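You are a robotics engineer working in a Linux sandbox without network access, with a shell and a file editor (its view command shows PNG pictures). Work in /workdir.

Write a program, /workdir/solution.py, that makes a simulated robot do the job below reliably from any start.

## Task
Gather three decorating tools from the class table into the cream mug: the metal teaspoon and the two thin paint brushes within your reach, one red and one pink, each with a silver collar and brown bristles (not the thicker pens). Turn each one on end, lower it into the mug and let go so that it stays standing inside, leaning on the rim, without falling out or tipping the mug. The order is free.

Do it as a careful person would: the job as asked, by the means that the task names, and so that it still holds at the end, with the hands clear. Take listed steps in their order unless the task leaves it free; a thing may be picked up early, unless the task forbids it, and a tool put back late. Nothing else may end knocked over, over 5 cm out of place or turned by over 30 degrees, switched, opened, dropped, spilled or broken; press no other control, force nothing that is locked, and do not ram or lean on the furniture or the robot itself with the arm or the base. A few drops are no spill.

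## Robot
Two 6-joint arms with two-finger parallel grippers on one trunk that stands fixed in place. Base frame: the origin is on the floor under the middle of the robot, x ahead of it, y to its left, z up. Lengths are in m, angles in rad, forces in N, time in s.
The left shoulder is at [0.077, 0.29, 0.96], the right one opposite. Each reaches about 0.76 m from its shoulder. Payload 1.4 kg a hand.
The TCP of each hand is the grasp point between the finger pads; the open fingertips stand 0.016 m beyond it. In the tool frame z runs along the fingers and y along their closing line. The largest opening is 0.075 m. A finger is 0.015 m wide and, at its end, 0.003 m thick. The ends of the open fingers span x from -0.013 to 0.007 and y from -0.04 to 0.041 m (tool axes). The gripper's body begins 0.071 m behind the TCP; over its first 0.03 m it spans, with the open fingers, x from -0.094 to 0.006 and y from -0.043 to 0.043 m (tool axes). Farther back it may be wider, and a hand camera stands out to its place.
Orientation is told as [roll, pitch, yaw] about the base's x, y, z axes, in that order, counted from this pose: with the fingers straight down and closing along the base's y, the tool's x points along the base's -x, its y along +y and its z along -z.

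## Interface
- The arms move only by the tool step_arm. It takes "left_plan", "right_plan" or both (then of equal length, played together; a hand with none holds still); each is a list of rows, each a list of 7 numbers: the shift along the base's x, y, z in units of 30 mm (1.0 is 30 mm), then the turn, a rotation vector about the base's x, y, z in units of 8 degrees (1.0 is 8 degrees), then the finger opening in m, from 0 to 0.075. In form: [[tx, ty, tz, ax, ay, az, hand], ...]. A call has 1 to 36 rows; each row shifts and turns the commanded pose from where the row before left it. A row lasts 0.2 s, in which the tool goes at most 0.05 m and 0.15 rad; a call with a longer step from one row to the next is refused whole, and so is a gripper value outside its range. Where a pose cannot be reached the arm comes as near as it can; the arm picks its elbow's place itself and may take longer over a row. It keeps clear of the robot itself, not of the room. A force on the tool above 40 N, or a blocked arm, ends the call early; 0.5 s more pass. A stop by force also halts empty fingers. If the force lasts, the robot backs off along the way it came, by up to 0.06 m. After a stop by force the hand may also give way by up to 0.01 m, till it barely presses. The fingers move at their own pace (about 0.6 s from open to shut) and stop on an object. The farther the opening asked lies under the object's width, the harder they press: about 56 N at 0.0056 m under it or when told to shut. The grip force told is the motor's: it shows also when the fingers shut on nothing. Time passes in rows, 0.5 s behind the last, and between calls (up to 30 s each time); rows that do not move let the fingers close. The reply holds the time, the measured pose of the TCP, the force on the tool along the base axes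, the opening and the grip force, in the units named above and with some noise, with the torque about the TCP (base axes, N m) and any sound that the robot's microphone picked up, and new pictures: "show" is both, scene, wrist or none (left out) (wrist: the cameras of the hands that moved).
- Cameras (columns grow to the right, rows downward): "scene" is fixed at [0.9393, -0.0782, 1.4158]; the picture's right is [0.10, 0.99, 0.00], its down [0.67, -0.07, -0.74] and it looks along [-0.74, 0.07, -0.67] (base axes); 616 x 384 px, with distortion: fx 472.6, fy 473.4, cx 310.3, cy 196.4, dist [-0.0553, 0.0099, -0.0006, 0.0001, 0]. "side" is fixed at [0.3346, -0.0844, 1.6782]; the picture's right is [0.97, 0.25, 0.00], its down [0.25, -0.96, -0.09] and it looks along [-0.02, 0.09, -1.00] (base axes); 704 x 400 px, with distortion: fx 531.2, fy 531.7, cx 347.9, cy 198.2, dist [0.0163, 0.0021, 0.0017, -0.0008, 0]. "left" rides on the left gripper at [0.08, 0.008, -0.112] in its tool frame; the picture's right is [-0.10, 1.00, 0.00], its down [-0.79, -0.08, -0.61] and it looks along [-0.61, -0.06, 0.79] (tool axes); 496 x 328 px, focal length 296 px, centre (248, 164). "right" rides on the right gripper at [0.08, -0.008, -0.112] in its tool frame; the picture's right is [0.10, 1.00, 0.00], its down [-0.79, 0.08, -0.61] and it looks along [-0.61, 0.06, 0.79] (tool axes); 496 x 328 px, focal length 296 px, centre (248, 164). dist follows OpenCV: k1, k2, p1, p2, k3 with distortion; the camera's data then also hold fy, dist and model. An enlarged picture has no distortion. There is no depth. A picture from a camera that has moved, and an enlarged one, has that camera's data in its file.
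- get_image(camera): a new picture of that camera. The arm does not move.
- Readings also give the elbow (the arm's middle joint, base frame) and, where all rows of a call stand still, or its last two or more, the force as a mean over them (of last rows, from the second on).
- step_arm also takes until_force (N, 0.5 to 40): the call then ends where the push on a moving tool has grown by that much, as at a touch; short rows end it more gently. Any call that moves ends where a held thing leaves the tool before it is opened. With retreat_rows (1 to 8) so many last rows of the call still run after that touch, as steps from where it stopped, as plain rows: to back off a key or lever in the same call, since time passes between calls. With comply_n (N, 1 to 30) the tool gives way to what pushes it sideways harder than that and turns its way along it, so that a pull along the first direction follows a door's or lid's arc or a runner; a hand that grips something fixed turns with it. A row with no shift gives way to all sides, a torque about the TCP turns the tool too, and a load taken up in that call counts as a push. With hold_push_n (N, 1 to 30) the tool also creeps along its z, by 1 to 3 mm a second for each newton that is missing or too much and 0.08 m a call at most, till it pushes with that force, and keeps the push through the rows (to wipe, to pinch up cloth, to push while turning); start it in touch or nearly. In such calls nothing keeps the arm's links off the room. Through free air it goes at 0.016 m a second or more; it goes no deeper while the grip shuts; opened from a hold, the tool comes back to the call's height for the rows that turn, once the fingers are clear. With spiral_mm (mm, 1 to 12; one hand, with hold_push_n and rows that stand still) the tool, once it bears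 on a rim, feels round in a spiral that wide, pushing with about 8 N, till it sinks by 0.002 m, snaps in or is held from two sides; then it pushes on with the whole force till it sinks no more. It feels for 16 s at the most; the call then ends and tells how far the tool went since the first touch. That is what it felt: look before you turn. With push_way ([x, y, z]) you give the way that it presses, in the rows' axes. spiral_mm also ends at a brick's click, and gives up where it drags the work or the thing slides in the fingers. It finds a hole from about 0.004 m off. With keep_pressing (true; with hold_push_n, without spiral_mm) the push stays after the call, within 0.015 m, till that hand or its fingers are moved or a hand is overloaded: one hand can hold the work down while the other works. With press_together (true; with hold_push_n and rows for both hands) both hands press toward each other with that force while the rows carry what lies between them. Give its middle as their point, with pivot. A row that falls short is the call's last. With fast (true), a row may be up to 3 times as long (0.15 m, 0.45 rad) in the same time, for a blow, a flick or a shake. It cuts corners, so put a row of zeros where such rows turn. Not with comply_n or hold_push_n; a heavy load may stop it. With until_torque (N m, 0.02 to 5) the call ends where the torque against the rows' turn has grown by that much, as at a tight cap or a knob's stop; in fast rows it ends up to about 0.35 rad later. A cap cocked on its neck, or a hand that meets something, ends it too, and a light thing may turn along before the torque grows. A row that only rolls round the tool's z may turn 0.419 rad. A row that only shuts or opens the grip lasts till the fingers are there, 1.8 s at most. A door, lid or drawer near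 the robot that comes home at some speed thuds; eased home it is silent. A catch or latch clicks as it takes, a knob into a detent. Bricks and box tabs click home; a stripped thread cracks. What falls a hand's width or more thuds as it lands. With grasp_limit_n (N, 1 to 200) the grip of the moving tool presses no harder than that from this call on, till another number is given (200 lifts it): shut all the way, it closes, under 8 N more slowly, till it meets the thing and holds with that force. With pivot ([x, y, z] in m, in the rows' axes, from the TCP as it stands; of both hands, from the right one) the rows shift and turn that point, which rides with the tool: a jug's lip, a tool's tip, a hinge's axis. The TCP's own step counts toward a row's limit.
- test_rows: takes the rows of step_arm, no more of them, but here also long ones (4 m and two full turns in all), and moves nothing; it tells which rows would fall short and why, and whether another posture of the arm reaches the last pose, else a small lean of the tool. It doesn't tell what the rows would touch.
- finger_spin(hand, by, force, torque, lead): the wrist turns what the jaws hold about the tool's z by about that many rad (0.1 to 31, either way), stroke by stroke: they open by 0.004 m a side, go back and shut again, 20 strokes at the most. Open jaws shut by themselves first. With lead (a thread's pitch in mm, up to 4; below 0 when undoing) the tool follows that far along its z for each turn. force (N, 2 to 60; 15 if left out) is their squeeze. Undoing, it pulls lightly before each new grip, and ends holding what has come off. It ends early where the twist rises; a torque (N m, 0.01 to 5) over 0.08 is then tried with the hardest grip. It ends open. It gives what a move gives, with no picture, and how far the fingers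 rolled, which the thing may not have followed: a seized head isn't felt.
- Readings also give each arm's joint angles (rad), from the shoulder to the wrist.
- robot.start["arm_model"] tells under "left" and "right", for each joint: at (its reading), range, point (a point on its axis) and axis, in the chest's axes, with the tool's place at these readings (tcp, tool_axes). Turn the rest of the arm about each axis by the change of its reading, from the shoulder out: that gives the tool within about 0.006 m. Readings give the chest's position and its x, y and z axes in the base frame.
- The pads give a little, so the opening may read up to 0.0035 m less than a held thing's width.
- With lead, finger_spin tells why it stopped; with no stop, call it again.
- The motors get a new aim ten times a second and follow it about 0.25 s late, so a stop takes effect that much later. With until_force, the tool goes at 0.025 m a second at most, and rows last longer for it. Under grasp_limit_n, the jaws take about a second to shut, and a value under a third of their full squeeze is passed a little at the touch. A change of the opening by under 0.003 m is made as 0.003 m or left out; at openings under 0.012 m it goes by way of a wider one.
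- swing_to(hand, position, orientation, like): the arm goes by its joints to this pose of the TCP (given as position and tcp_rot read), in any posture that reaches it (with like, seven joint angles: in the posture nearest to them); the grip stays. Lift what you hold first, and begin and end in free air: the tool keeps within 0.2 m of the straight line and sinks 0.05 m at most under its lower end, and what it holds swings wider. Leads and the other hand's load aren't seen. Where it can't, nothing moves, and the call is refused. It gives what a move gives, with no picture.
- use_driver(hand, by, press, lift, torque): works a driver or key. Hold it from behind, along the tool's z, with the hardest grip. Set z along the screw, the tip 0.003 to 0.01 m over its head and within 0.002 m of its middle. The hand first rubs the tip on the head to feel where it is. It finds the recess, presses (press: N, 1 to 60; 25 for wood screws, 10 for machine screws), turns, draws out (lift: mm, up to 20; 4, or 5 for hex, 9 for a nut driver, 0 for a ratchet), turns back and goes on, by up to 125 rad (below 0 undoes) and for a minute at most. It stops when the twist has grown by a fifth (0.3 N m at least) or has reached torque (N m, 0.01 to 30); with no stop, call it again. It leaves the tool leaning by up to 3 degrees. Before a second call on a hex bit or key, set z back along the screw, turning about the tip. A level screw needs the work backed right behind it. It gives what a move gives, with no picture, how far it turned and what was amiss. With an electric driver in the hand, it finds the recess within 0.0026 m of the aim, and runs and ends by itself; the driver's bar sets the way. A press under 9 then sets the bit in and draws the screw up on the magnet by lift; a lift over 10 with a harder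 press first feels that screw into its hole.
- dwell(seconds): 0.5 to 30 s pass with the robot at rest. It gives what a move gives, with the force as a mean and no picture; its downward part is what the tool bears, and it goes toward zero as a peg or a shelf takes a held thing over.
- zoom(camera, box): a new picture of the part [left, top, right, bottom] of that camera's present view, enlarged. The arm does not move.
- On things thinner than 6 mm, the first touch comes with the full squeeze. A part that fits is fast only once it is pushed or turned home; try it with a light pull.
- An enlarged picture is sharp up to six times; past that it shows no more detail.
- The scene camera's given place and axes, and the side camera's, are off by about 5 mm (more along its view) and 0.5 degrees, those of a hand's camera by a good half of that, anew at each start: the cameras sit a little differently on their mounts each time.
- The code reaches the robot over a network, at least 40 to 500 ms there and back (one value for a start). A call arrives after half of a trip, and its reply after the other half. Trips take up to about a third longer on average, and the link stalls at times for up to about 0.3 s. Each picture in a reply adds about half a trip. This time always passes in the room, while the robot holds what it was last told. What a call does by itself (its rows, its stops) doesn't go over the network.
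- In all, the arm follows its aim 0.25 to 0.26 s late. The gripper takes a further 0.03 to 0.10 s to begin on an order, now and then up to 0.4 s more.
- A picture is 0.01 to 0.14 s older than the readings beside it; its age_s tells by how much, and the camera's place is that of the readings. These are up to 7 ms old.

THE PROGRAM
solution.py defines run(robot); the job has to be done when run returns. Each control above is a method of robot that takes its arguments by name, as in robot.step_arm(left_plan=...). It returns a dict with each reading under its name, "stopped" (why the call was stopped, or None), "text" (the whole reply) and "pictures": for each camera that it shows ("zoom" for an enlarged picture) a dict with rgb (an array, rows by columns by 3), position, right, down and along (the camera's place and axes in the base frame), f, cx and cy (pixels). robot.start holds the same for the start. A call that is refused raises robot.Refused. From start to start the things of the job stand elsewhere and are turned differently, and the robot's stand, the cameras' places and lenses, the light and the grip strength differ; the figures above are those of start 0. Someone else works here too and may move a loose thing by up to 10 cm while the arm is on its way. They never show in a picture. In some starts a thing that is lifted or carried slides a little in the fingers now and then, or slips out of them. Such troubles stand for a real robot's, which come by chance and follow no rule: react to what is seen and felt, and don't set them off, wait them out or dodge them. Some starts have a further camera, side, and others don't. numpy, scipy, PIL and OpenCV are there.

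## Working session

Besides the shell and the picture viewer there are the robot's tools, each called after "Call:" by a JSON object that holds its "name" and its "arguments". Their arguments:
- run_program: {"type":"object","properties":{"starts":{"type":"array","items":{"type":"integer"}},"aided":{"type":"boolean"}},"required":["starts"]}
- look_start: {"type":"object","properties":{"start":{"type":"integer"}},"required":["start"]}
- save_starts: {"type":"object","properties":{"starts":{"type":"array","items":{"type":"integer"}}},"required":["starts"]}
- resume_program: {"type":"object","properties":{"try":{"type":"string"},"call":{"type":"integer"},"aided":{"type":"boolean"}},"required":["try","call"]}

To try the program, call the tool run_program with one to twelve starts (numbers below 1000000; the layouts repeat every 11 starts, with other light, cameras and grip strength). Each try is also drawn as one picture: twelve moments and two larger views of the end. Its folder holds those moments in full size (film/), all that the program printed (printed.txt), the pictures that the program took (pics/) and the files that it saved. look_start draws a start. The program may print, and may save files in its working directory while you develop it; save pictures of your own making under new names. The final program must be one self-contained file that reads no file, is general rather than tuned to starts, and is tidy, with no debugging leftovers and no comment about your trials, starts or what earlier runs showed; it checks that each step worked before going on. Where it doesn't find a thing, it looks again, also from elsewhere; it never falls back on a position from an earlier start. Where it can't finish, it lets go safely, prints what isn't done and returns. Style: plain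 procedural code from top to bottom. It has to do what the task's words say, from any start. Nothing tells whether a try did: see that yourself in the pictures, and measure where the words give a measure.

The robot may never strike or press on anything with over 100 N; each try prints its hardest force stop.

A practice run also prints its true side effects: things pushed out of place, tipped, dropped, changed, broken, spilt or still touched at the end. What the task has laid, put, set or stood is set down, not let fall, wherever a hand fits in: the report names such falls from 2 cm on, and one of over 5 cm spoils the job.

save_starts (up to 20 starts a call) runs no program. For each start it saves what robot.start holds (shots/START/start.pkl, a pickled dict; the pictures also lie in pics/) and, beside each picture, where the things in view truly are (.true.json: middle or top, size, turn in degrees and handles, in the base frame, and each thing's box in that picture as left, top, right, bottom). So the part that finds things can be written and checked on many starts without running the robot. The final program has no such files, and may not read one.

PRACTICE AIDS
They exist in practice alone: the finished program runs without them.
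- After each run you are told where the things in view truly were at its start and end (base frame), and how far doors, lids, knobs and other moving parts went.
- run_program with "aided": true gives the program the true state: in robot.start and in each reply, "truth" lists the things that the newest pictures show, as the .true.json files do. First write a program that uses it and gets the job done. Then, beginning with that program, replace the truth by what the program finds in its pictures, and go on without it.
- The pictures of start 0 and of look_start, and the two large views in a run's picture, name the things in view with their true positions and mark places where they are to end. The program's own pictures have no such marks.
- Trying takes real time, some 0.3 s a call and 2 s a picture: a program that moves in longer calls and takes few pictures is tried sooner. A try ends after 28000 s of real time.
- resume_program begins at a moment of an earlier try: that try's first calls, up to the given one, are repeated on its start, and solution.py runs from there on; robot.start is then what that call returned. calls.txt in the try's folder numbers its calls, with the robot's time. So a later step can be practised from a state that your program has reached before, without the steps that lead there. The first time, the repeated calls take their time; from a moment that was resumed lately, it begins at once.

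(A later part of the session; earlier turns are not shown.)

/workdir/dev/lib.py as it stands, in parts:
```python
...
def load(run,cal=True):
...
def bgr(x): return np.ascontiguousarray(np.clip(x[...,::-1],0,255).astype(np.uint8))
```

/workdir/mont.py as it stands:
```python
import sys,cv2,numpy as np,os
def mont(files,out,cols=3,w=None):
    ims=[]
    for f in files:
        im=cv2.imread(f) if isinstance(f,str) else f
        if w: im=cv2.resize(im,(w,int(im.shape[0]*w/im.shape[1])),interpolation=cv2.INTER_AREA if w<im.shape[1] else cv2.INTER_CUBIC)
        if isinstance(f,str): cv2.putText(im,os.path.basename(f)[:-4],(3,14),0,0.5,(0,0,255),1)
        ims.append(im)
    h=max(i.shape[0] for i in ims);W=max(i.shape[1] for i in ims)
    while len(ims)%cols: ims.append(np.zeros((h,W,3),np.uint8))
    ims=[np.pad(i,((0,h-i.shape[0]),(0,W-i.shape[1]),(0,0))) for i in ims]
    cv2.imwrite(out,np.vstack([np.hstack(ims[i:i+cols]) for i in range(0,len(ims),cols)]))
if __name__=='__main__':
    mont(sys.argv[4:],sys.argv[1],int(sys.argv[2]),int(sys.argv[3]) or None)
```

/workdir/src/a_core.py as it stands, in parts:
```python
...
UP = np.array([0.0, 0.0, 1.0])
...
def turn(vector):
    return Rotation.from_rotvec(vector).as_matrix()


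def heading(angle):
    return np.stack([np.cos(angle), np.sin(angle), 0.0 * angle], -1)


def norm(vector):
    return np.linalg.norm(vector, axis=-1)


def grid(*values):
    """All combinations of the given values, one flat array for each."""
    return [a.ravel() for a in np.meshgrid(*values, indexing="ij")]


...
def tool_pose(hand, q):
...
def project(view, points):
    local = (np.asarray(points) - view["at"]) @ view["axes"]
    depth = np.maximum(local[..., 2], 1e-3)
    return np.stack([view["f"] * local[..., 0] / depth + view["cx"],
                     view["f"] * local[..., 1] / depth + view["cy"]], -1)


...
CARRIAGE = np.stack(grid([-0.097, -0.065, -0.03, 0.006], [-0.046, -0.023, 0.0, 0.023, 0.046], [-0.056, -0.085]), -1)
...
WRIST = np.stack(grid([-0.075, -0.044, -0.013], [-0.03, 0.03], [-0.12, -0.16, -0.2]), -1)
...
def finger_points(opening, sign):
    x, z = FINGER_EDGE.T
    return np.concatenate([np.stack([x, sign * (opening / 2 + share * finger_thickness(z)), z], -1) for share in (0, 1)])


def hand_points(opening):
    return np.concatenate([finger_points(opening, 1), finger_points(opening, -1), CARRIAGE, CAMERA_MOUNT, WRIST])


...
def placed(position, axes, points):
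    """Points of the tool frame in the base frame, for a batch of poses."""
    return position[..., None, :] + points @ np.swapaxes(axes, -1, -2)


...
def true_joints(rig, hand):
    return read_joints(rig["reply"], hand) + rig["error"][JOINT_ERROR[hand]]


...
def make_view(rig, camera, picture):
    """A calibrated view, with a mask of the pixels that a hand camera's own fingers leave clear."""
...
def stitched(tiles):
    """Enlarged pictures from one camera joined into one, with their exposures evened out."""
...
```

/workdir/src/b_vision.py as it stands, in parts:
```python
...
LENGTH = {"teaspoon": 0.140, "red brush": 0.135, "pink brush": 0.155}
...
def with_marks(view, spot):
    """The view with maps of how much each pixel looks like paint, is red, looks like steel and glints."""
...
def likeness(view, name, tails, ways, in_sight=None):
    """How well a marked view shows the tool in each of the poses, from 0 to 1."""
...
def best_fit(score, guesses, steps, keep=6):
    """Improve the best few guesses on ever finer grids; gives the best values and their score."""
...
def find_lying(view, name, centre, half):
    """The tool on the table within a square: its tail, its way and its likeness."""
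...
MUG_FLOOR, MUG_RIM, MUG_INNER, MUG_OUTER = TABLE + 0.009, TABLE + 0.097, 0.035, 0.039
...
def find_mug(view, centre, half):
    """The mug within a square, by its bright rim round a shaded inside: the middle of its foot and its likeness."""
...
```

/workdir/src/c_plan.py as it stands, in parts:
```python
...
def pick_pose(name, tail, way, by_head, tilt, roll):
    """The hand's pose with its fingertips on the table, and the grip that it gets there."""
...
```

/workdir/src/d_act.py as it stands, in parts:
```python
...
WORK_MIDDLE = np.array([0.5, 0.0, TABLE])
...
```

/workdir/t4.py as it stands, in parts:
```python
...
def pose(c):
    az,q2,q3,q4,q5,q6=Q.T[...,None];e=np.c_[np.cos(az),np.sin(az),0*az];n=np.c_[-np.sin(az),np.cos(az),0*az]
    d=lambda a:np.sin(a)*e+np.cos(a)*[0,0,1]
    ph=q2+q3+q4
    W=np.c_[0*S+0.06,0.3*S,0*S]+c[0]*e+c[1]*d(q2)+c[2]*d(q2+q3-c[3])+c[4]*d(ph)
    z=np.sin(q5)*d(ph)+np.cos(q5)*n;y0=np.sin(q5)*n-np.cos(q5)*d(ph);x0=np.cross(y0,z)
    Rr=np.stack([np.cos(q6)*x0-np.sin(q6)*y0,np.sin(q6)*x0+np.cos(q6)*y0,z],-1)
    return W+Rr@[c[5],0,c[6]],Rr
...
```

```bash
cd /workdir && cat src/c_plan.py src/d_act.py
```

```text
# ---------------------------------------------------------------- planning
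# A tool is taken near one end, with the rest of it under the sloping side of the fingers,
# so that it hangs down when the hand comes to the mug from the side. A grip tells where
# the tool lies in the hand: its free end ("foot") and the way from there to its other end ("rise").

CROSSBAR = ([-0.03, -0.41, 0.83], [0.2, 0.41, 0.89])
CLUTTER_TOP = TABLE + 0.09
PARKED = np.radians([68, -5, 85, 65, 90, 0])
IN_VIEW = np.array([-0.017, 0.0, 0.135])
DROP = 0.007


def shortfall(gap, wanted):
    """0 where the gap is as wide as wanted, 1 where it is gone, and steeply more beyond."""
    return (np.maximum(wanted - gap, 0) / wanted) ** 2


def grip_opening(name, by_head):
    return 0.05 if name == "teaspoon" and by_head else 0.03


def standing_points(rig, lowest):
    """Points of the tools that already stand in the mug."""
    points = [foot + np.linspace(0, LENGTH[name], 24)[:, None] * rise for name, (foot, rise) in rig["standing"].items()]
    points = np.reshape(points, (-1, 3))
    return points[points[:, 2] > lowest]


def mug_top(rig):
    return standing_points(rig, MUG_RIM)[:, 2].max(initial=MUG_RIM)


def crowding(rig, hand, position, axes, opening):
    """Cost of poses for coming near the joints' limits, the trunk, the mug and what stands in it."""
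    ring = rig["mug"] * [1, 1, 0]
    mug = np.concatenate([ring + MUG_OUTER * AROUND + height * UP for height in (MUG_RIM, MUG_RIM - 0.04)])
    handle = np.concatenate([ring + radius * AROUND[::2] + height * UP
                             for radius, height in ((0.058, HANDLE_TOP), (HANDLE_OUT, HANDLE_TOP - 0.018))])
    gaps = [gap_to_hand(position, axes, opening, points).min(-1, initial=1)
            for points in (mug, standing_points(rig, MUG_RIM), handle)]
    trunk = gap_to_box(placed(position, axes, hand_points(opening)), *CROSSBAR).min(-1)
    return (np.minimum(shortfall(joint_room(joints_for(hand, position, axes)), 0.08), 2) + 8 * shortfall(trunk, 0.035)
            + 8 * shortfall(gaps[0], 0.014) + 4 * shortfall(gaps[1] - 0.004, 0.016) + np.minimum(shortfall(gaps[2], 0.012), 3))


def pick_pose(name, tail, way, by_head, tilt, roll):
    """The hand's pose with its fingertips on the table, and the grip that it gets there."""
    length, rise = LENGTH[name], way if by_head else -way
    foot = tail if by_head else tail + length * way
    ahead = -np.sign(tilt) * rise
    axes = hand_axes(np.arctan2(ahead[1], ahead[0]), tilt, roll)
    position = foot + (length - (0.022 if by_head else 0.018)) * rise - axes @ [0.005 * np.sign(tilt), 0, 0.016]
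    position -= (foot[2] - TABLE) * np.cross(ahead, axes[:, 1]) / np.cos(roll)
    return position, axes, {"foot": (foot - position) @ axes, "rise": rise @ axes, "by_head": by_head}


def hover_place(name, tail, way, axes):
    """Where the hand's camera has the whole tool in view before the fingers."""
    return tail + LENGTH[name] / 2 * way - axes @ IN_VIEW


def nearest_joints(hand, position, axes):
    return np.clip(joints_for(hand, position, axes), JOINT_LOW, JOINT_HIGH)


def insertion(rig, name, grip, axes, shift, heights):
    """The hand's places while the tool's foot sinks to each of the heights, its shaft staying inside the rim."""
    rise, heights = axes @ grip["rise"], np.asarray(heights)[:, None, None]
    slant = rise / rise[:, 2:] * [1, 1, 0]
    feet = rig["mug"] * [1, 1, 0] + shift + heights * UP - slant * np.maximum(MUG_RIM - heights, 0) / 2
    return feet - axes @ grip["foot"], feet


def plan_release(rig, hand, name, grip):
    """The best way to stand a held tool in the mug: its cost, the hand's axes and the shift from the mug's middle."""
    lean, toward, spin = grid(np.radians([5, 11, 17, 23]), np.radians(np.arange(0, 360, 30)), np.radians(np.arange(0, 360, 8)))
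    upright = Rotation.align_vectors([UP], [grip["rise"]])[0].as_matrix()
    axes = turn(lean[:, None] * heading(toward + np.pi / 2)) @ turn(spin[:, None] * UP) @ upright
    heights = [MUG_FLOOR + DROP, MUG_RIM - 0.03, mug_top(rig) + 0.02]
    places, _ = insertion(rig, name, grip, axes, 0, heights)
    room = joint_room(joints_for(hand, places, np.broadcast_to(axes, places.shape + (3,)))).min(0)
    shifts = np.vstack([[0, 0, 0], 0.012 * AROUND[::6]])
    index, shift = grid(np.nonzero(room > 0)[0], np.arange(len(shifts)))
    if not len(index):
        return np.inf, None, None
    axes, shift = axes[index], shifts[shift]
    places, feet = insertion(rig, name, grip, axes, shift, heights)
    rise = axes @ grip["rise"]
    half_width = 0.012 if name == "teaspoon" and not grip["by_head"] else 0.004
    at_rim = feet[0] + rise * ((MUG_RIM - feet[0, :, 2]) / rise[:, 2])[:, None]
    walls = MUG_INNER - np.maximum(norm((feet[0] - rig["mug"])[:, :2]) + half_width, norm((at_rim - rig["mug"])[:, :2]) + 0.004)
    cost = 2 * lean[index] + 20 * norm(shift) + 3 * shortfall(walls, 0.016) + shortfall(room[index], 0.08)
    others = standing_points(rig, 0) - feet[0][:, None]
    apart = norm(np.cross(others, rise[:, None])).min(-1, initial=1) - half_width - 0.004
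    cost += 2 * shortfall(apart, 0.014)
    best = np.argsort(cost)[:500]
    cost = cost[best] + sum(crowding(rig, hand, place[best], axes[best], grip_opening(name, grip["by_head"])) for place in places[:2])
    lowest = placed(places[0][best], axes[best], hand_points(0))[..., 2].min(1)
    cost += 4 * shortfall(lowest - TABLE - 0.03, 0.06)
    return cost.min(), axes[best[cost.argmin()]], shift[best[cost.argmin()]]


def plan_pick(rig, name, tail, way, spent=()):
    """The best hand, end, tilt and roll for taking a lying tool, or None; spent ones cost more."""
    options = []
    for hand in SIDE:
        for by_head in (False, True):
            for tilt in np.radians([10, 17, 24, 31, 38, 45, -10, -17, -24]):
                rolled = []
                for roll in np.radians([0, 7, -7, 14, -14, 21, -21]):
                    position, axes, grip = pick_pose(name, tail, way, by_head, tilt, roll)
                    places = np.array([position, position + 0.04 * UP, hover_place(name, tail, way, axes)])
                    axes = np.array([axes] * 3)
                    if joint_room(joints_for(hand, places[:2], axes[:2])).min() > 0:
                        cost = crowding(rig, hand, places, axes, grip_opening(name, by_head)).max() + 15 * roll ** 2
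                        rolled.append((cost, roll, grip))
                if rolled:
                    cost, roll, grip = min(rolled, key=lambda option: option[0])
                    cost += 10 * max(tilt - 0.3, 0) ** 2 if tilt > 0 else 1.5 + 20 * tilt ** 2
                    cost += (by_head == (name == "teaspoon")) + spent.count((hand, by_head))
                    options.append((cost, hand, by_head, tilt, roll, grip))
    best, lowest = None, 30
    for cost, hand, by_head, tilt, roll, grip in sorted(options, key=lambda option: option[0]):
        if cost < lowest:
            cost += plan_release(rig, hand, name, grip)[0]
        if cost < lowest:
            best, lowest = (hand, by_head, tilt, roll), cost
    return best


def gap_to_cylinder(points, centre, radius, top):
    out, above = norm(points[..., :2] - centre[:2]) - radius, points[..., 2] - top
    return np.where((out > 0) & (above > 0), np.hypot(out, above), np.maximum(out, above))


def route(rig, hand, goal, load=None):
    """Joint waypoints to the goal that keep the hand and its load over the things on the table."""
    start = true_joints(rig, hand)
    body = hand_points(rig["opening"][hand])
    share = np.linspace(0, 1, 21)[:, None]
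    bends = np.sin(np.pi * share * [1, 2, 3, 4])
    top = mug_top(rig) if rig["mug"] is not None else None

    def path(values):
        return start + share * (goal - start) + bends @ values.reshape(-1, 6)

    def misfit(values):
        q = path(values)
        points = placed(*tool_pose(hand, q), body if load is None else np.vstack([body, load]))
        gaps = [points[..., 2] - CLUTTER_TOP, gap_to_box(points, *CROSSBAR) - 0.025]
        if top is not None:
            gaps.append(gap_to_cylinder(points, rig["mug"], 0.08, top))
        terms = [values * np.repeat([1, 2, 3, 4], 6), 100 * np.maximum(0.015 - np.min(gaps, -1), 0), 100 * np.minimum(joint_room(q), 0)]
        if load is not None:
            middle = points[:, len(body):].mean(1)
            terms.append(8 * (middle - middle[0] - share * (middle[-1] - middle[0])))
        return np.concatenate([term.ravel() for term in terms])

    return path(least_squares(misfit, np.zeros(24), max_nfev=25).x)[1:]


def viewpoint(rig, hand, spot, roll=None):
    """Joint angles from which the hand's camera looks down on a spot, or None."""
    yaw, tilt, lean, distance = grid(np.radians(np.arange(0, 360, 12)), np.radians([-25, -15, -5, 5, 15, 25]),
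                                     np.radians([-15, 0, 15]), [0.24, 0.29, 0.34])
    axes = hand_axes(yaw, tilt, lean)
    sight = axes @ [-0.38, 0, 0.925]
    position = spot - axes @ rig["mount"][hand][0] - distance[:, None] * sight
    q = joints_for(hand, position, axes)
    points = placed(position, axes, hand_points(WIDE_OPEN))
    free = (joint_room(q) > 0.03) & (points[..., 2].min(1) > CLUTTER_TOP + 0.04) & (gap_to_box(points, *CROSSBAR).min(1) > 0.04)
    if rig["mug"] is not None:
        free &= gap_to_cylinder(points, rig["mug"], 0.08, mug_top(rig)).min(1) > 0.025
    effort = np.abs(q[:, 5] - roll) if roll is not None else 0.1 * norm(q - true_joints(rig, hand))
    cost = effort + 5 * (1 + sight[:, 2]) + 2 * distance
    return q[free][cost[free].argmin()] if free.any() else None
# ------------------------------------------------------------------ looking

WORK_AREA = np.stack(grid([0.16, 0.82], [-0.46, 0.46], [TABLE, TABLE + 0.1]), -1)
WORK_MIDDLE = np.array([0.5, 0.0, TABLE])
SURE = {"teaspoon": 0.25, "red brush": 0.62, "pink brush": 0.62, "mug": 0.6}


def travel(rig, hand, goal, load=None):
    return follow(rig, hand, route(rig, hand, goal, load), 0.045 if load is None else 0.035)


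def park(rig, hand):
    goal = PARKED * [SIDE[hand], 1, 1, 1, 1, 1]
    rig["opening"][hand] = WIDE_OPEN
    if np.abs(true_joints(rig, hand) - goal).max() > 0.2:
        travel(rig, hand, goal)


def look_at(rig, hand, spot, roll=None):
    """Take a hand picture of a spot from above; None if the arm cannot get there."""
    goal = viewpoint(rig, hand, spot, roll)
    if goal is None or travel(rig, hand, goal):
        return None
    return hand_view(rig, hand)


def registered(rig, view):
    return register(rig, view) or calibrated(rig, view)


def patterned_spots(rig, hand):
    """Places on the table with much pattern that the hand's camera can look at, best first."""
    survey = calibrated(rig, rig["survey"])
    points = plane_points(WORK_MIDDLE, 0.45, 0.0015, TABLE)
    pattern, _ = texture(survey, points)
    light = sample(survey, balanced(survey), points)[0].min(2) > -0.45
    worth = blur(np.minimum(np.abs(pattern), 0.4) * light, 35)[::20, ::20].ravel()
    spots = points[::20, ::20].reshape(-1, 3)
    worth *= soft(norm(spots - shoulder(hand)), 0.85, 0.55) * soft(norm(spots - WORK_MIDDLE), 0.6, 0.2)
    chosen = []
    for _ in range(3):
        chosen.append(spots[worth.argmax()])
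        worth *= norm(spots - chosen[-1]) > 0.1
    return chosen


def calibrate(rig, hand):
    """Register hand pictures taken with the wrist rolled three ways; tells whether enough of them fitted."""
    views, fitted = [], 0
    spots = patterned_spots(rig, hand)
    for spot, roll in zip(2 * spots, [-1.5, 0, 1.5, 0.7, -0.7, 0]):
        view = look_at(rig, hand, spot, roll)
        if view is not None:
            views.append(view)
            fitted += register(rig, view, coarse=True) is not None
        if fitted == 3:
            break
    done = fitted > 1 and register_fingertips(rig, views)
    park(rig, hand)
    return done
```

```bash
cd /workdir && cat dev/exp1.py dev/record.py dev/lib.py build.py show.py
```

```text
def P(*a): print(*[np.round(x, 3) if isinstance(x, (np.ndarray, float)) else x for x in a])
def state(rig, hand, tag):
    r = rig["reply"]; p, R = tool_pose(hand, true_joints(rig, hand))
    tip = placed(p, R, hand_points(r[hand + "_opening"]))[:, 2].min()
    print('   %s tip %.1f F %s open %.1f grip %.0f' % (tag, (tip - TABLE) * 1000, np.round(r[hand + "_ft_force"]), r[hand + "_opening"] * 1000, r[hand + "_grasp_force"]))
def run(robot):
    np.set_printoptions(precision=3, suppress=True, linewidth=200)
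    rig = make_rig(robot)
    for hand in SIDE: park(rig, hand)
    rig["survey"] = scene_view(rig, WORK_AREA)
    rig["mug"], sc = find_mug(rig["survey"], WORK_MIDDLE, 0.45)
    for hand in SIDE: P('cal', hand, calibrate(rig, hand))
    P(rig["error"][:6])
    for name in LENGTH:
        view = scene_view(rig, WORK_AREA)
        rig["mug"], sc = find_mug(view, WORK_MIDDLE, 0.45)
        tail, way, s2 = find_lying(view, name, WORK_MIDDLE, 0.45)
        plan = plan_pick(rig, name, tail, way)
        hand, by_head, tilt, roll = plan
        P(name, sc, s2, hand, 'head' if by_head else 'tail', np.degrees([tilt, roll]))
        position, axes, grip = pick_pose(name, tail, way, *plan[1:])
        travel(rig, hand, nearest_joints(hand, hover_place(name, tail, way, axes), axes))
        view = hand_view(rig, hand); ok = register(rig, view); view = calibrated(rig, view)
        t2, w2, s3 = find_lying(view, name, tail + LENGTH[name] / 2 * way, 0.07)
        P('   hover reg', ok is not None, s3, (t2 - tail) * 1000, float(np.degrees(np.arccos(w2 @ way))))
        if w2 @ way > 0.95: tail, way = t2, w2
        position, axes, grip = pick_pose(name, tail, way, *plan[1:])
        rig["opening"][hand] = grip_opening(name, by_head)
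        at = lambda h: nearest_joints(hand, position + h * UP, axes)
        follow(rig, hand, [at(0.04), at(0.02)], 0.025)
        follow(rig, hand, [at(0.012)], 0.01); state(rig, hand, 'near')
        P('   miss', (tool_pose(hand, true_joints(rig, hand))[0] - position) * 1000)
        hand_view(rig, hand)
        if name == 'red brush':
            follow(rig, hand, [at(0.004)], 0.005)
            step(rig, hand, [[0] * 6 + [rig["opening"][hand]]] * 5, hold_push_n=3, push_way=[0, 0, -1]); state(rig, hand, 'push')
        else:
            for i in range(5):
                step(rig, hand, [[0, 0, -0.004 / 0.03, 0, 0, 0, rig["opening"][hand]]] + [[0] * 6 + [rig["opening"][hand]]] * 2); state(rig, hand, 'down')
        set_opening(rig, hand, 0.0); state(rig, hand, 'shut')
        hand_view(rig, hand)
        position = tool_pose(hand, true_joints(rig, hand))[0]
        follow(rig, hand, [at(0.04), at(0.09)], 0.02); state(rig, hand, 'lifted')
        hand_view(rig, hand)
        if rig["reply"][hand + "_opening"] > 0.0005:
            cost, axes, shift = plan_release(rig, hand, name, grip)
            hs = np.linspace(mug_top(rig) + 0.02, MUG_FLOOR + DROP, 6)
            places, feet = insertion(rig, name, grip, axes[None], shift, hs)
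            qs = [nearest_joints(hand, p[0], axes) for p in places]
            load = grip["foot"] + np.linspace(0, LENGTH[name], 5)[:, None] * grip["rise"]
            travel(rig, hand, qs[0], load); follow(rig, hand, qs[:1]); state(rig, hand, 'entry')
            view = hand_view(rig, hand); m, s4 = find_mug(view, rig["mug"], 0.03)
            P('   mug in hand view', s4, None if m is None else (m - rig["mug"]) * 1000, 'q', np.degrees(qs[-1]).round())
            scene_view(rig, rig["mug"] + np.stack(grid([-0.1, 0.1], [-0.1, 0.1], [0, 0.3]), -1))
            follow(rig, hand, qs[1:], 0.015); follow(rig, hand, qs[-1:]); state(rig, hand, 'in')
            hand_view(rig, hand)
            scene_view(rig, rig["mug"] + np.stack(grid([-0.06, 0.06], [-0.06, 0.06], [0, 0.15]), -1))
            set_opening(rig, hand, grip_opening(name, by_head))
            p = places[-1, 0] - 0.03 * axes[:, 2]
            follow(rig, hand, [nearest_joints(hand, p + h * UP, axes) for h in (0.015, 0.08)], 0.02)
            rise = axes @ grip["rise"]; d = rise * [1, 1, 0]; d /= norm(d); foot = feet[-1, 0] - DROP * UP; top = rig['mug'] + 0.097 * UP + 0.032 * d
            rig['standing'][name] = (foot, (top - foot) / norm(top - foot))
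            P('   expected', *rig['standing'][name])
            rig["opening"][hand] = WIDE_OPEN
            look_at(rig, hand, rig["mug"] + 0.06 * UP)
        park(rig, hand)
    scene_view(rig, WORK_AREA)
    _pickle.dump((rig['error'], rig['doubt']), open('cal.pkl', 'wb'))
import pickle as _pickle, traceback as _tb, time as _time
_inner_run = run
LOG = []
class _Rec:
    def __init__(s, robot):
        s._r = robot; s.start = robot.start; s.Refused = robot.Refused
        LOG.append(('start', {}, robot.start))
    def __getattr__(s, name):
        f = getattr(s._r, name)
        def call(**kw):
            r = f(**kw); LOG.append((name, kw, r))
            if r.get('stopped'): print('   [call %d %s stopped: %s]' % (len(LOG) - 1, name, r['stopped']))
            return r
        return call
def run(robot):
    t = _time.process_time()
    try: _inner_run(_Rec(robot))
    finally:
        print('cpu', round(_time.process_time() - t, 1))
        _pickle.dump(LOG, open('log.pkl', 'wb'))
import pickle,glob,sys,os,time,numpy as np,cv2
sys.path.insert(0,'/workdir')
from mont import mont
np.set_printoptions(precision=3,suppress=True,linewidth=200)
def load_src(g):
    for f in sorted(glob.glob('/workdir/src/*.py')): exec(compile(open(f).read(),f,'exec'),g)
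load_src(globals())
class Fake:
    def __init__(s,start): s.start=start
def truth_of(reply):
    T={}
    for t in reply.get('truth') or []:
        if t['name'] in('paint brush','teaspoon','mug') and t['size'][0] in(0.136,0.156,0.14,0.116):
            k={0.136:'red',0.156:'pink',0.14:'spoon',0.116:'mug'}[t['size'][0]];u=heading(np.radians(t['yaw']));c=np.array(t['centre'])
            T[k]=(c-0.019*u if k=='mug' else c,u)
    return T
import feas
LAY=None
def layout(s):
    global LAY
    if LAY is None:
        d=os.getcwd();os.chdir('/workdir');LAY=feas.layouts();os.chdir(d)
    return LAY[s%11]
def load(run,cal=True):
    log=pickle.load(open(f'/workdir/runs/{run}/log.pkl','rb'))
    rig=make_rig(Fake(log[0][2]))
    if cal and os.path.exists(f'/workdir/runs/{run}/cal.pkl'): rig['error'],rig['doubt']=pickle.load(open(f'/workdir/runs/{run}/cal.pkl','rb'))[:2]
    views=[]
    for i,(name,kw,r) in enumerate(log[1:],1):
        if 'left_joint angles' in r: rig['reply']=r
        for cam,p in (r.get('pictures') or {}).items():
            v=make_view(rig,kw['camera'] if cam=='zoom' else cam,p);v['call']=i;v['zoom']=cam=='zoom';v['reply']=rig['reply'];views.append(v)
    z=[]
    for name,kw,r in log[1:]:
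        if name=='zoom': z.append(r['pictures']['zoom'])
        elif z: break
    rig['survey']=make_view(rig,'scene',stitched(z))
    return rig,views,log
def bgr(x): return np.ascontiguousarray(np.clip(x[...,::-1],0,255).astype(np.uint8))
import sys,glob
src=''.join(open(f).read().rstrip('\n')+'\n\n\n' for f in sorted(glob.glob('src/*.py'))).rstrip('\n')+'\n'
for f in sys.argv[1:]: src+='\n\n'+open(f).read()
if len(sys.argv)>1: src+='\n\n'+open('dev/record.py').read()
open('solution.py','w').write(src)
compile(src,'solution.py','exec')
print(len(src.splitlines()),'lines')
import sys;exec(open('dev/lib.py').read())
run=sys.argv[1];log=pickle.load(open(f'runs/{run}/log.pkl','rb'))
ims=[];pend=[]
def flush(i):
    if pend:
        im=bgr(stitched(pend)['rgb']);pend.clear();ims.append((i-1,im))
for i,(name,kw,r) in enumerate(log[1:],1):
    if name=='zoom': pend.append(r['pictures']['zoom']);continue
    flush(i)
    for cam,p in (r.get('pictures') or {}).items(): ims.append((i,bgr(p['rgb'])))
flush(len(log))
a,b=int(sys.argv[2]),int(sys.argv[3]);cols=int(sys.argv[4]) if len(sys.argv)>4 else 4;W=int(sys.argv[5]) if len(sys.argv)>5 else 400
out=[]
for i,im in ims:
    if a<=i<=b:
        k=min(W/im.shape[1],W*0.67/im.shape[0]);im=cv2.resize(im,None,fx=k,fy=k,interpolation=cv2.INTER_AREA if k<1 else cv2.INTER_CUBIC);cv2.putText(im,str(i),(3,14),0,0.5,(0,0,255),2);out.append(im)
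print([i for i,_ in ims]);mont(out,'v/m.png',cols)
```

```bash
cd /workdir && cat runs/007_start3/printed.txt | head -60; python3 show.py 007_start3 28 52 2 600; ls runs/007_start3; cat shots/0/pics/*scene.true.json | python3 -c "
import json,sys
d=json.load(sys.stdin)
for t in (d if isinstance(d,list) else d.get('things',d)): print(t)" | head -40
```

```text
cal left True
cal right True
[ 0.004 -0.006 -0.001 -0.004  0.002  0.001]
teaspoon 0.7980384 0.404 right head [24.  0.]
   hover reg True 0.336 [ 4.889 -0.375  0.   ] 0.655
   near tip 11.8 F [1. 1. 2.] open 49.9 grip 0
   miss [-0.134 -0.418 12.302]
   down tip 7.8 F [-1. -1.  1.] open 49.9 grip 0
   down tip 3.1 F [-0. -0.  2.] open 49.9 grip 0
   down tip -0.1 F [ 0. -0.  1.] open 49.9 grip 0
   down tip -2.8 F [-2. -0.  4.] open 49.9 grip 0
   down tip -2.6 F [-2. -1.  5.] open 49.9 grip 0
   shut tip -2.4 F [-4. -1.  4.] open 0.0 grip 39
   lifted tip 63.8 F [ 0. -0. -3.] open 0.0 grip 40
red brush 0.7961104 0.946 left head [24.  0.]
   hover reg True 0.857 [1.188 0.024 0.   ] 1.074
   near tip 11.4 F [ 3. -3.  1.] open 30.1 grip 0
   miss [-0.883  0.475 11.835]
   push tip 0.5 F [-4.  0.  5.] open 30.1 grip 0
   shut tip 1.5 F [-4.  2.  5.] open 3.9 grip 52
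   lifted tip 72.8 F [ 3. -2. -3.] open 3.9 grip 52
   entry tip 184.0 F [ 6. -2.  1.] open 3.9 grip 52
   mug in hand view 0.0 None q [-17.  62.  60.  52. 139. 102.]
   in tip 88.9 F [-0.  0.  1.] open 3.9 grip 52
   expected [0.506 0.019 0.739] [ 0.    -0.45   0.893]
pink brush 0.70805347 0.897 left tail [17.  0.]
   hover reg True 0.733 [5.26  1.535 0.   ] 0.358
   near tip 11.2 F [ 2. -0.  2.] open 30.1 grip 0
   miss [-0.345  0.292 11.589]
   down tip 5.5 F [1. 0. 2.] open 30.1 grip 0
   down tip 1.4 F [-0.  0.  2.] open 30.1 grip 0
   down tip 1.4 F [-4.  0.  4.] open 30.1 grip 0
   down tip 1.4 F [-2.  0.  6.] open 30.1 grip 0
   down tip 0.7 F [-5.  0. 10.] open 30.1 grip 0
   shut tip 0.4 F [-4.  0. 10.] open 3.0 grip 52
   lifted tip 69.1 F [ 5.  0. -3.] open 3.0 grip 52
   entry tip 208.8 F [-2. -1. -2.] open 3.0 grip 52
   mug in hand view 0.0 None q [-15.  60.  67.  40. 152. 100.]
   in tip 87.3 F [1. 1. 2.] open 3.0 grip 52
   expected [0.522 0.014 0.739] [-0.32  -0.346  0.882]
cpu 15.3
[8, 10, 12, 14, 17, 19, 21, 28, 30, 33, 40, 42, 49, 51, 54, 58, 60, 63, 65, 68, 69, 73, 80, 82, 85, 92, 94, 97, 99, 102, 103, 107, 114]
cal.pkl
calls.txt
film
film.png
log.pkl
pics
printed.txt
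solution.py
{'name': 'paint brush', 'centre': [0.29, 0.136, 0.733], 'size': [0.156, 0.007, 0.007], 'yaw': 59.0, 'tilt': 0, 'foot_top_z': [0.73, 0.737], 'box': [347, 213, 421, 238]}
{'name': 'desk mug', 'top': [0.428, -0.025, 0.739], 'size': [0.051, 0.051], 'yaw': 20.0}
{'name': 'paint brush', 'centre': [0.397, 0.128, 0.733], 'size': [0.136, 0.007, 0.007], 'yaw': 47.0, 'tilt': 0, 'foot_top_z': [0.73, 0.737], 'box': [360, 250, 425, 285]}
{'name': 'teaspoon', 'centre': [0.532, -0.138, 0.739], 'size': [0.14, 0.029, 0.014], 'yaw': 7.0, 'tilt': 0, 'foot_top_z': [0.732, 0.746], 'handles': [[0.513, -0.141, 0.738]], 'box': [240, 310, 261, 385]}
{'name': 'mug', 'centre': [0.445, -0.019, 0.779], 'size': [0.116, 0.078, 0.095], 'yaw': 20.0, 'tilt': 0, 'foot_top_z': [0.732, 0.827], 'handles': [[0.495, 0.0, 0.787]], 'box': [287, 235, 336, 306]}
{'name': 'dusting pouch', 'centre': [0.335, 0.353, 0.78], 'size': [0.039, 0.037, 0.064], 'yaw': 125.0, 'tilt': 0, 'foot_top_z': [0.748, 0.812], 'box': [488, 196, 519, 232]}
{'name': 'fluted pastry cutter', 'centre': [0.391, 0.312, 0.748], 'size': [0.075, 0.075, 0.036], 'yaw': 45.0, 'tilt': 0, 'foot_top_z': [0.73, 0.766], 'box': [466, 230, 511, 272]}
{'name': 'large round pastry cutter', 'centre': [0.469, 0.266, 0.745], 'size': [0.076, 0.076, 0.03], 'yaw': 45.0, 'tilt': 0, 'foot_top_z': [0.73, 0.76], 'box': [455, 265, 504, 311]}
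{'name': 'cornflour pot', 'centre': [0.335, 0.353, 0.749], 'size': [0.068, 0.068, 0.039], 'yaw': 45.0, 'tilt': 0, 'foot_top_z': [0.73, 0.768], 'box': [481, 207, 519, 240]}
{'name': 'work mat', 'centre': [0.537, -0.066, 0.731], 'size': [0.214, 0.284, 0.002], 'yaw': 45.0, 'tilt': 0, 'foot_top_z': [0.73, 0.732], 'box': [187, 271, 394, 397]}
{'name': 'white paper sheet', 'centre': [0.142, 0.323, 0.73], 'corners': [[0.115, 0.48, 0.73], [-0.015, 0.342, 0.73], [0.17, 0.166, 0.73], [0.3, 0.304, 0.73]], 'top_z': 0.731, 'own_corners': [[0.17, 0.166, 0.73], [0.3, 0.304, 0.73], [0.115, 0.48, 0.73], [-0.015, 0.342, 0.73]], 'lies_open': 1.0, 'box': [385, 154, 509, 223]}
{'name': 'dusting pouch', 'centre': [0.617, 0.152, 0.774], 'size': [0.039, 0.037, 0.052], 'yaw': 85.0, 'tilt': 0, 'foot_top_z': [0.748, 0.8], 'box': [429, 343, 464, 383]}
{'name': 'glass ramekin', 'centre': [0.557, 0.303, 0.749], 'size': [0.077, 0.077, 0.038], 'yaw': 45.0, 'tilt': 0, 'foot_top_z': [0.73, 0.768], 'box': [495, 300, 550, 353]}
{'name': 'buttercream tub lid', 'centre': [0.467, 0.424, 0.772], 'size': [0.116, 0.116, 0.01], 'yaw': 145.0, 'tilt': 0, 'foot_top_z': [0.767, 0.777], 'box': [534, 243, 604, 297]}
{'name': 'plain cupcake', 'centre': [0.257, 0.462, 0.763], 'size': [0.065, 0.063, 0.062], 'yaw': -68.0, 'tilt': 0, 'foot_top_z': [0.732, 0.794], 'box': [531, 177, 548, 185]}
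{'name': 'cornflour pot', 'centre': [0.617, 0.152, 0.749], 'size': [0.068, 0.068, 0.039], 'yaw': 45.0, 'tilt': 0, 'foot_top_z': [0.73, 0.768], 'box': [419, 343, 470, 395]}
```

View /workdir/v/m.png

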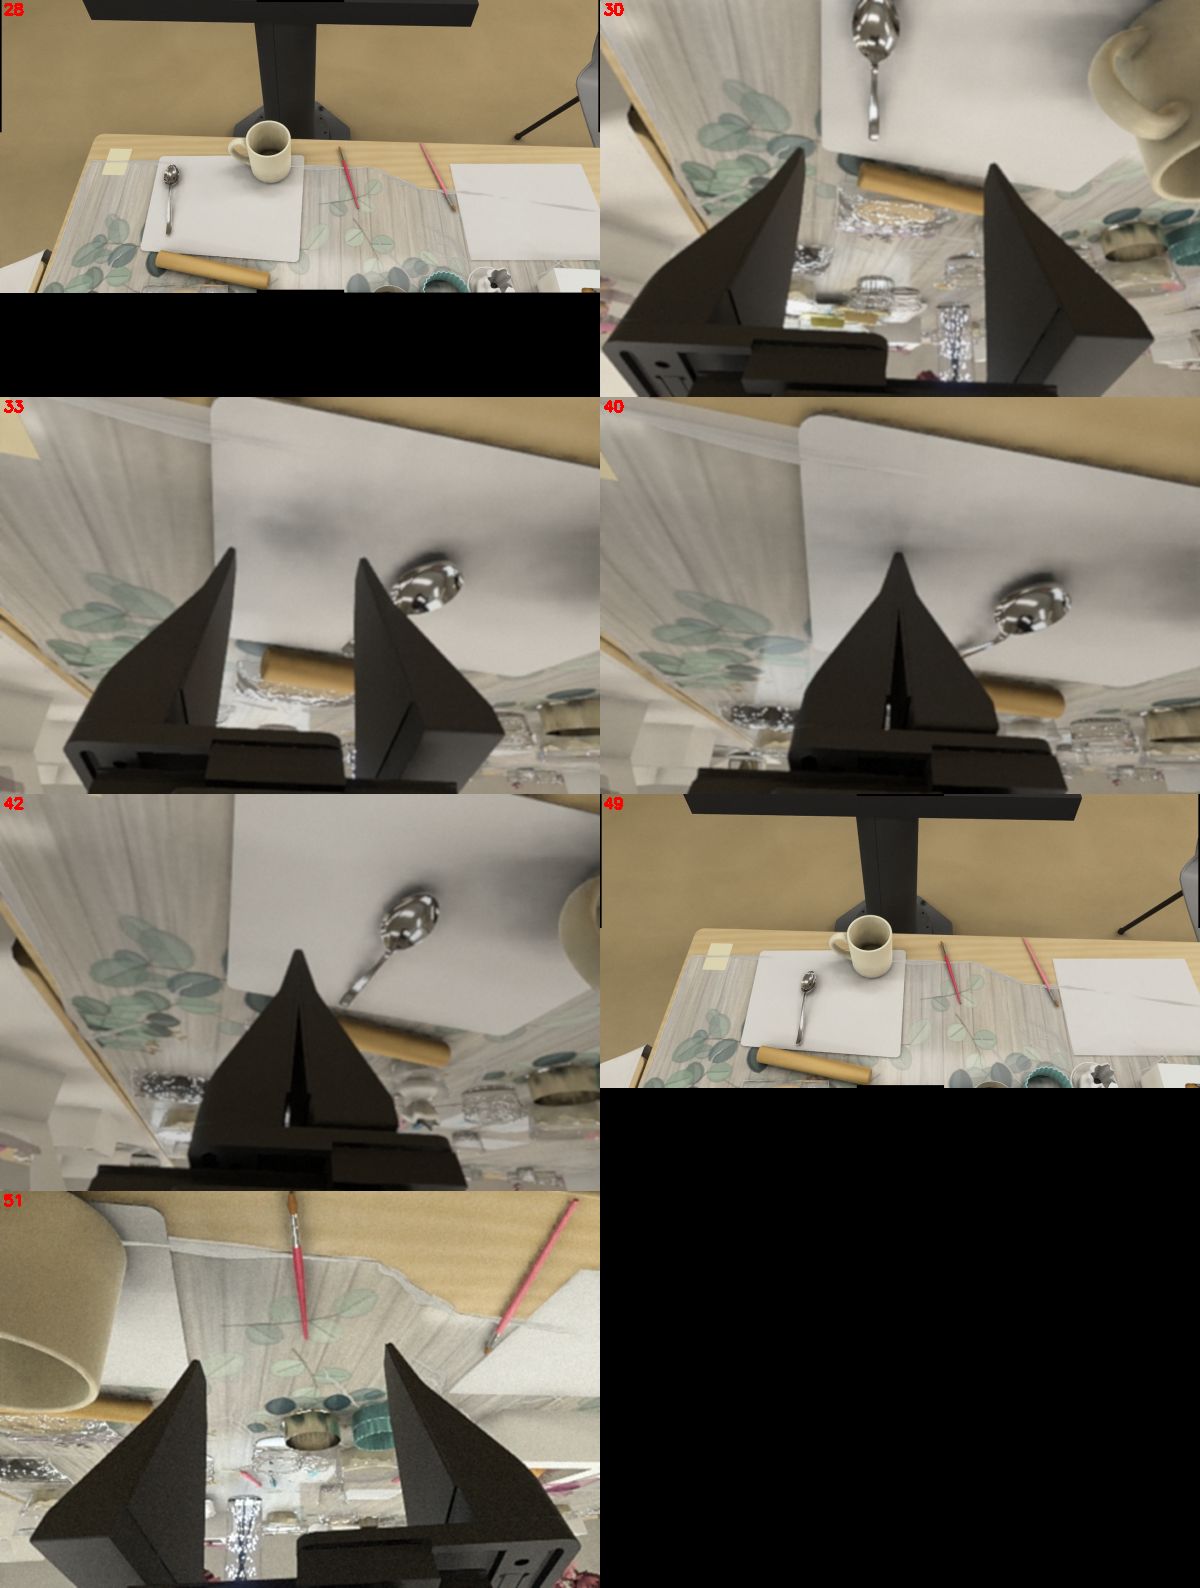

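```bash
cd /workdir
python3 show.py 007_start3 54 73 3 500; cat runs/007_start3/calls.txt | sed -n 50,76p | cut -c1-150
```

```text
[8, 10, 12, 14, 17, 19, 21, 28, 30, 33, 40, 42, 49, 51, 54, 58, 60, 63, 65, 68, 69, 73, 80, 82, 85, 92, 94, 97, 99, 102, 103, 107, 114]
50 105.4 s step_arm
51 106.5 s step_arm
52 109.3 s step_arm
53 110.6 s step_arm
54 111.7 s step_arm
55 113.2 s step_arm
56 115.1 s step_arm
57 116.7 s step_arm
58 117.8 s step_arm
59 119.8 s step_arm
60 120.9 s step_arm
61 125.4 s step_arm
62 126.6 s step_arm
63 127.7 s step_arm
64 128.3 s zoom
65 128.9 s zoom
66 131.5 s step_arm
67 132.6 s step_arm
68 133.6 s step_arm
69 134.2 s zoom
70 135.9 s step_arm
71 138.0 s step_arm
72 139.9 s step_arm
73 141.1 s step_arm
74 145.5 s step_arm
75 145.9 s zoom
76 146.4 s zoom
```

View /workdir/v/m.png

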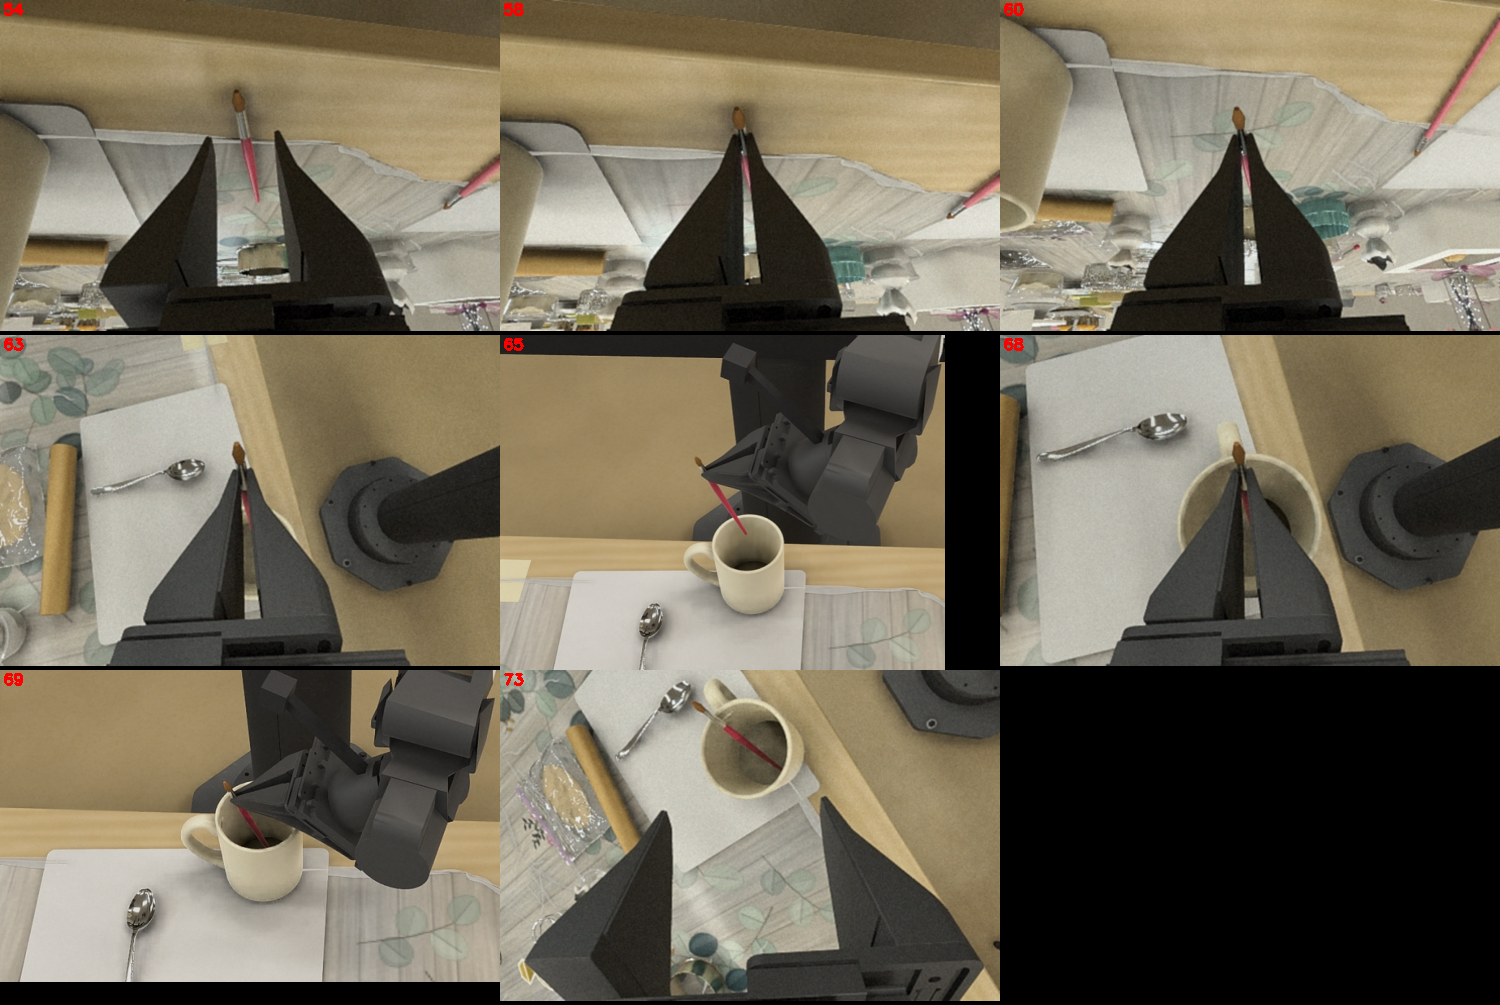

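```bash
cd /workdir && cat >> src/b_vision.py <<'EOF'


# ------------------------------------------- seeing tools in the hand and the mug

def past_mug(view, mug, points):
    """Which of the points the mug's wall does not hide."""
    rays = view["at"] - points
    at_rim = points + rays * (np.maximum(MUG_RIM - points[..., 2], 0) / rays[..., 2])[..., None]
    inside = norm((points - mug)[..., :2]) < MUG_OUTER
    return (points[..., 2] > MUG_RIM) | (inside == (norm((at_rim - mug)[..., :2]) < MUG_OUTER - 0.004 * inside))


def ends(name, foot, rise, head_up):
    """Tail and way of a tool that is given by its lower end."""
    return (foot, rise) if head_up else (foot + LENGTH[name] * rise, -rise)


def find_held(view, name, grip, pose, opening, mug):
    """The grip that a view shows, as the tool may have slid and turned between the pads, and its likeness."""
    position, axes = pose
    view = with_marks(view, position)
    for part in (finger_points(opening, 1), finger_points(opening, -1), CARRIAGE, WRIST):
        cv2.fillConvexPoly(view["clear"], cv2.convexHull(project(view, placed(position, axes, part)).astype(np.int32)), 0)
    pinch = grip["foot"] + (LENGTH[name] - 0.02) * grip["rise"]
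    spread = np.array([0.5, 0.025, 0.012, 0.012])

    def grips(values):
        rise = turn(values[:, :1] * [0, 1, 0]) @ grip["rise"]
        aside = values[:, 2:3] * [0, 1, 0] + values[:, 3:] * np.cross([0, 1, 0], rise)
        return pinch + aside - (LENGTH[name] - 0.02 + values[:, 1:2]) * rise, rise

    def score(values):
        foot, rise = grips(values)
        tails, ways = ends(name, position + foot @ axes.T, rise @ axes.T, grip["by_head"])
        return likeness(view, name, tails, ways, lambda p: past_mug(view, mug, p)) / (1 + 0.1 * norm(values / spread) ** 2)

    guesses = np.stack(grid(np.linspace(-0.8, 0.8, 55), np.linspace(-0.03, 0.03, 11), *[np.linspace(-0.009, 0.009, 7)] * 2), -1)
    values, best = best_fit(score, guesses, [0.015, 0.002, 0.001, 0.001])
    foot, rise = grips(values[None])
    return dict(grip, foot=foot[0], rise=rise[0]), best


def find_standing(view, name, mug, head_up):
    """The tool standing in the mug and leaning on its rim: its foot, its rise and its likeness."""
    view = with_marks(view, mug + 0.06 * UP)

    def poses(values):
        feet = mug * [1, 1, 0] + np.c_[values[:, :2], np.full(len(values), MUG_FLOOR + 0.003)]
        rises = mug * [1, 1, 0] + MUG_RIM * UP + values[:, 3:] * heading(values[:, 2]) - feet
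        return feet, rises / norm(rises)[:, None]

    def score(values):
        within = np.maximum(norm(values[:, :2]), values[:, 3]) < MUG_INNER + 0.002
        return within * likeness(view, name, *ends(name, *poses(values), head_up), lambda p: past_mug(view, mug, p))

    across = np.linspace(-0.033, 0.033, 17)
    guesses = np.stack(grid(across, across, np.radians(np.arange(0, 360, 5)), [0.025, 0.031]), -1)
    values, best = best_fit(score, guesses[norm(guesses[:, :2]) < MUG_INNER], [0.002, 0.002, 0.04, 0.002])
    feet, rises = poses(values[None])
    return (feet[0], rises[0]), best
EOF
cat >> dev/lib.py <<'EOF'
def zoom_views(rig, log):
    """call -> stitched scene view (keyed by the last call of each run of zooms), with the reply before it"""
    out={};z=[];reply=log[0][2]
    for i,(name,kw,r) in enumerate(log[1:]+[('end',{}, {})],1):
        if name=='zoom' and kw['camera']=='scene': z.append(r['pictures']['zoom']);tr=r.get('truth');continue
        if z: v=make_view(rig,'scene',stitched(z));v['reply']=reply;v['truth']=tr;v['call']=i-1;out[i-1]=v;z=[]
        if 'left_joint angles' in r: reply=r
    return out
def draw_line(im,view,a,b,col,k=1):
    p=project(view,np.array([a,b]))*k
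    cv2.line(im,tuple(p[0].astype(int)),tuple(p[1].astype(int)),col,1,cv2.LINE_AA);cv2.circle(im,tuple(p[0].astype(int)),3,col,1)
EOF
cat > t15.py <<'EOF'
exec(open('dev/lib.py').read())
rig,views,log=load('007_start3');Z=zoom_views(rig,log);V={v['call']:v for v in views if not v['zoom']}
print(list(Z),list(V))
out=[]
for name,hand,by_head,tilt,c_sc,c_near,c_entry,c_in,c_look in [('red brush','left',True,24,49,54,65,69,73),('pink brush','left',False,17,80,85,99,103,107)]:
    mug,s=find_mug(Z[c_sc],WORK_MIDDLE,0.45);tail,way,s=find_lying(Z[c_sc],name,WORK_MIDDLE,0.45)
    t=time.time();t2,w2,s2=find_lying(V[c_near],name,tail+LENGTH[name]/2*way,0.03);print('near',s2,(t2-tail)*1000,time.time()-t)
    p,a,grip=pick_pose(name,tail,way,by_head,np.radians(tilt),0)
    for c in (c_entry,c_in):
        v=Z[c];rig['reply']=v['reply'];pose=tool_pose(hand,true_joints(rig,hand))
        m,sm=find_mug(v,mug,0.04);print('mug',sm,(m-mug)*1000)
        t=time.time();g,s=find_held(v,name,grip,pose,0.004,mug)
        print(name,c,s,(g['foot']-grip['foot'])*1000,np.degrees(np.arccos(g['rise']@grip['rise'])),time.time()-t)
        im=bgr(v['rgb'])
        for gg,col in((grip,(255,0,0)),(g,(0,255,0))):
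            f=pose[0]+pose[1]@gg['foot'];draw_line(im,v,f,f+LENGTH[name]*pose[1]@gg['rise'],col)
        for q in project(v,placed(*pose,hand_points(0.004))): cv2.circle(im,tuple(q.astype(int)),1,(0,255,255),-1)
        out.append(cv2.resize(im,None,fx=500/im.shape[1],fy=500/im.shape[1]))
    v=V[c_look];m,sm=find_mug(v,mug,0.04);print('mug wrist',sm,(m-mug)*1000);im=bgr(v['rgb'])
    for nm,up in(('red brush',True),('pink brush',False),('teaspoon',True),('teaspoon',False)):
        t=time.time();(f,r),s=find_standing(v,nm,m,up);print(' standing',nm,s,f,r,time.time()-t)
        if s>0.3: draw_line(im,v,f,f+LENGTH[nm]*r,(0,255,0))
    out.append(im)
mont(out,'v/m.png',3)
EOF
python3 t15.py
```

```text
[8, 28, 49, 65, 69, 80, 99, 103, 114] [10, 12, 14, 17, 19, 21, 30, 33, 40, 42, 51, 54, 58, 60, 63, 68, 73, 82, 85, 92, 94, 97, 102, 107]
near 0.8093055081317289 [7.021 0.309 0.   ] 0.16320085525512695
mug 0.792014 [-0.375  0.     0.   ]
red brush 65 0.7548789340781956 [-1.545 -1.25  -1.027] 1.2679343799650002 0.6772496700286865
mug 0.49077976 [ 4.125 -1.125  0.   ]
red brush 69 0.5296561614525356 [-1.501 -2.5   -4.877] 2.5358687599308034 0.6646485328674316
mug wrist 0.8223506 [ 3.375 -6.375  0.   ]
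 standing red brush 0.7596266573878575 [0.508 0.02  0.742] [ 0.028 -0.44   0.897] 0.6831912994384766
 standing pink brush 0.40846017447294897 [0.507 0.016 0.742] [-0.125  0.049  0.991] 0.6708590984344482
 standing teaspoon 0.0926088553589979 [0.51  0.021 0.742] [-0.11   0.097  0.989] 0.761279821395874
 standing teaspoon 0.15645687963657 [0.499 0.004 0.742] [-0.123  0.196  0.973] 0.706153154373169
near 0.7187941677497933 [10.057  1.894  0.   ] 0.17598247528076172
mug 0.7078842 [-0.375  0.375  0.   ]
pink brush 99 0.6923151313243215 [-1.667 -0.5   -3.931] 2.5358687599308034 0.49135828018188477
mug 0.47582918 [ 4.125 -0.375  0.   ]
pink brush 103 0.33104433749530343 [-3.135  2.    -7.447] 5.071737519861651 0.4800596237182617
mug wrist 0.7922936 [ 3.75  -5.625  0.   ]
 standing red brush 0.6782727701913274 [ 0.512 -0.005  0.742] [-0.049 -0.233  0.971] 0.4757413864135742
 standing pink brush 0.6225099179261058 [0.51  0.016 0.742] [-0.186  0.11   0.976] 0.5018937587738037
 standing teaspoon 0.4047450125208864 [0.51  0.022 0.742] [-0.105  0.093  0.99 ] 0.5445761680603027
 standing teaspoon 0.3679149803737337 [0.524 0.021 0.742] [-0.139  0.085  0.987] 0.5247604846954346
```

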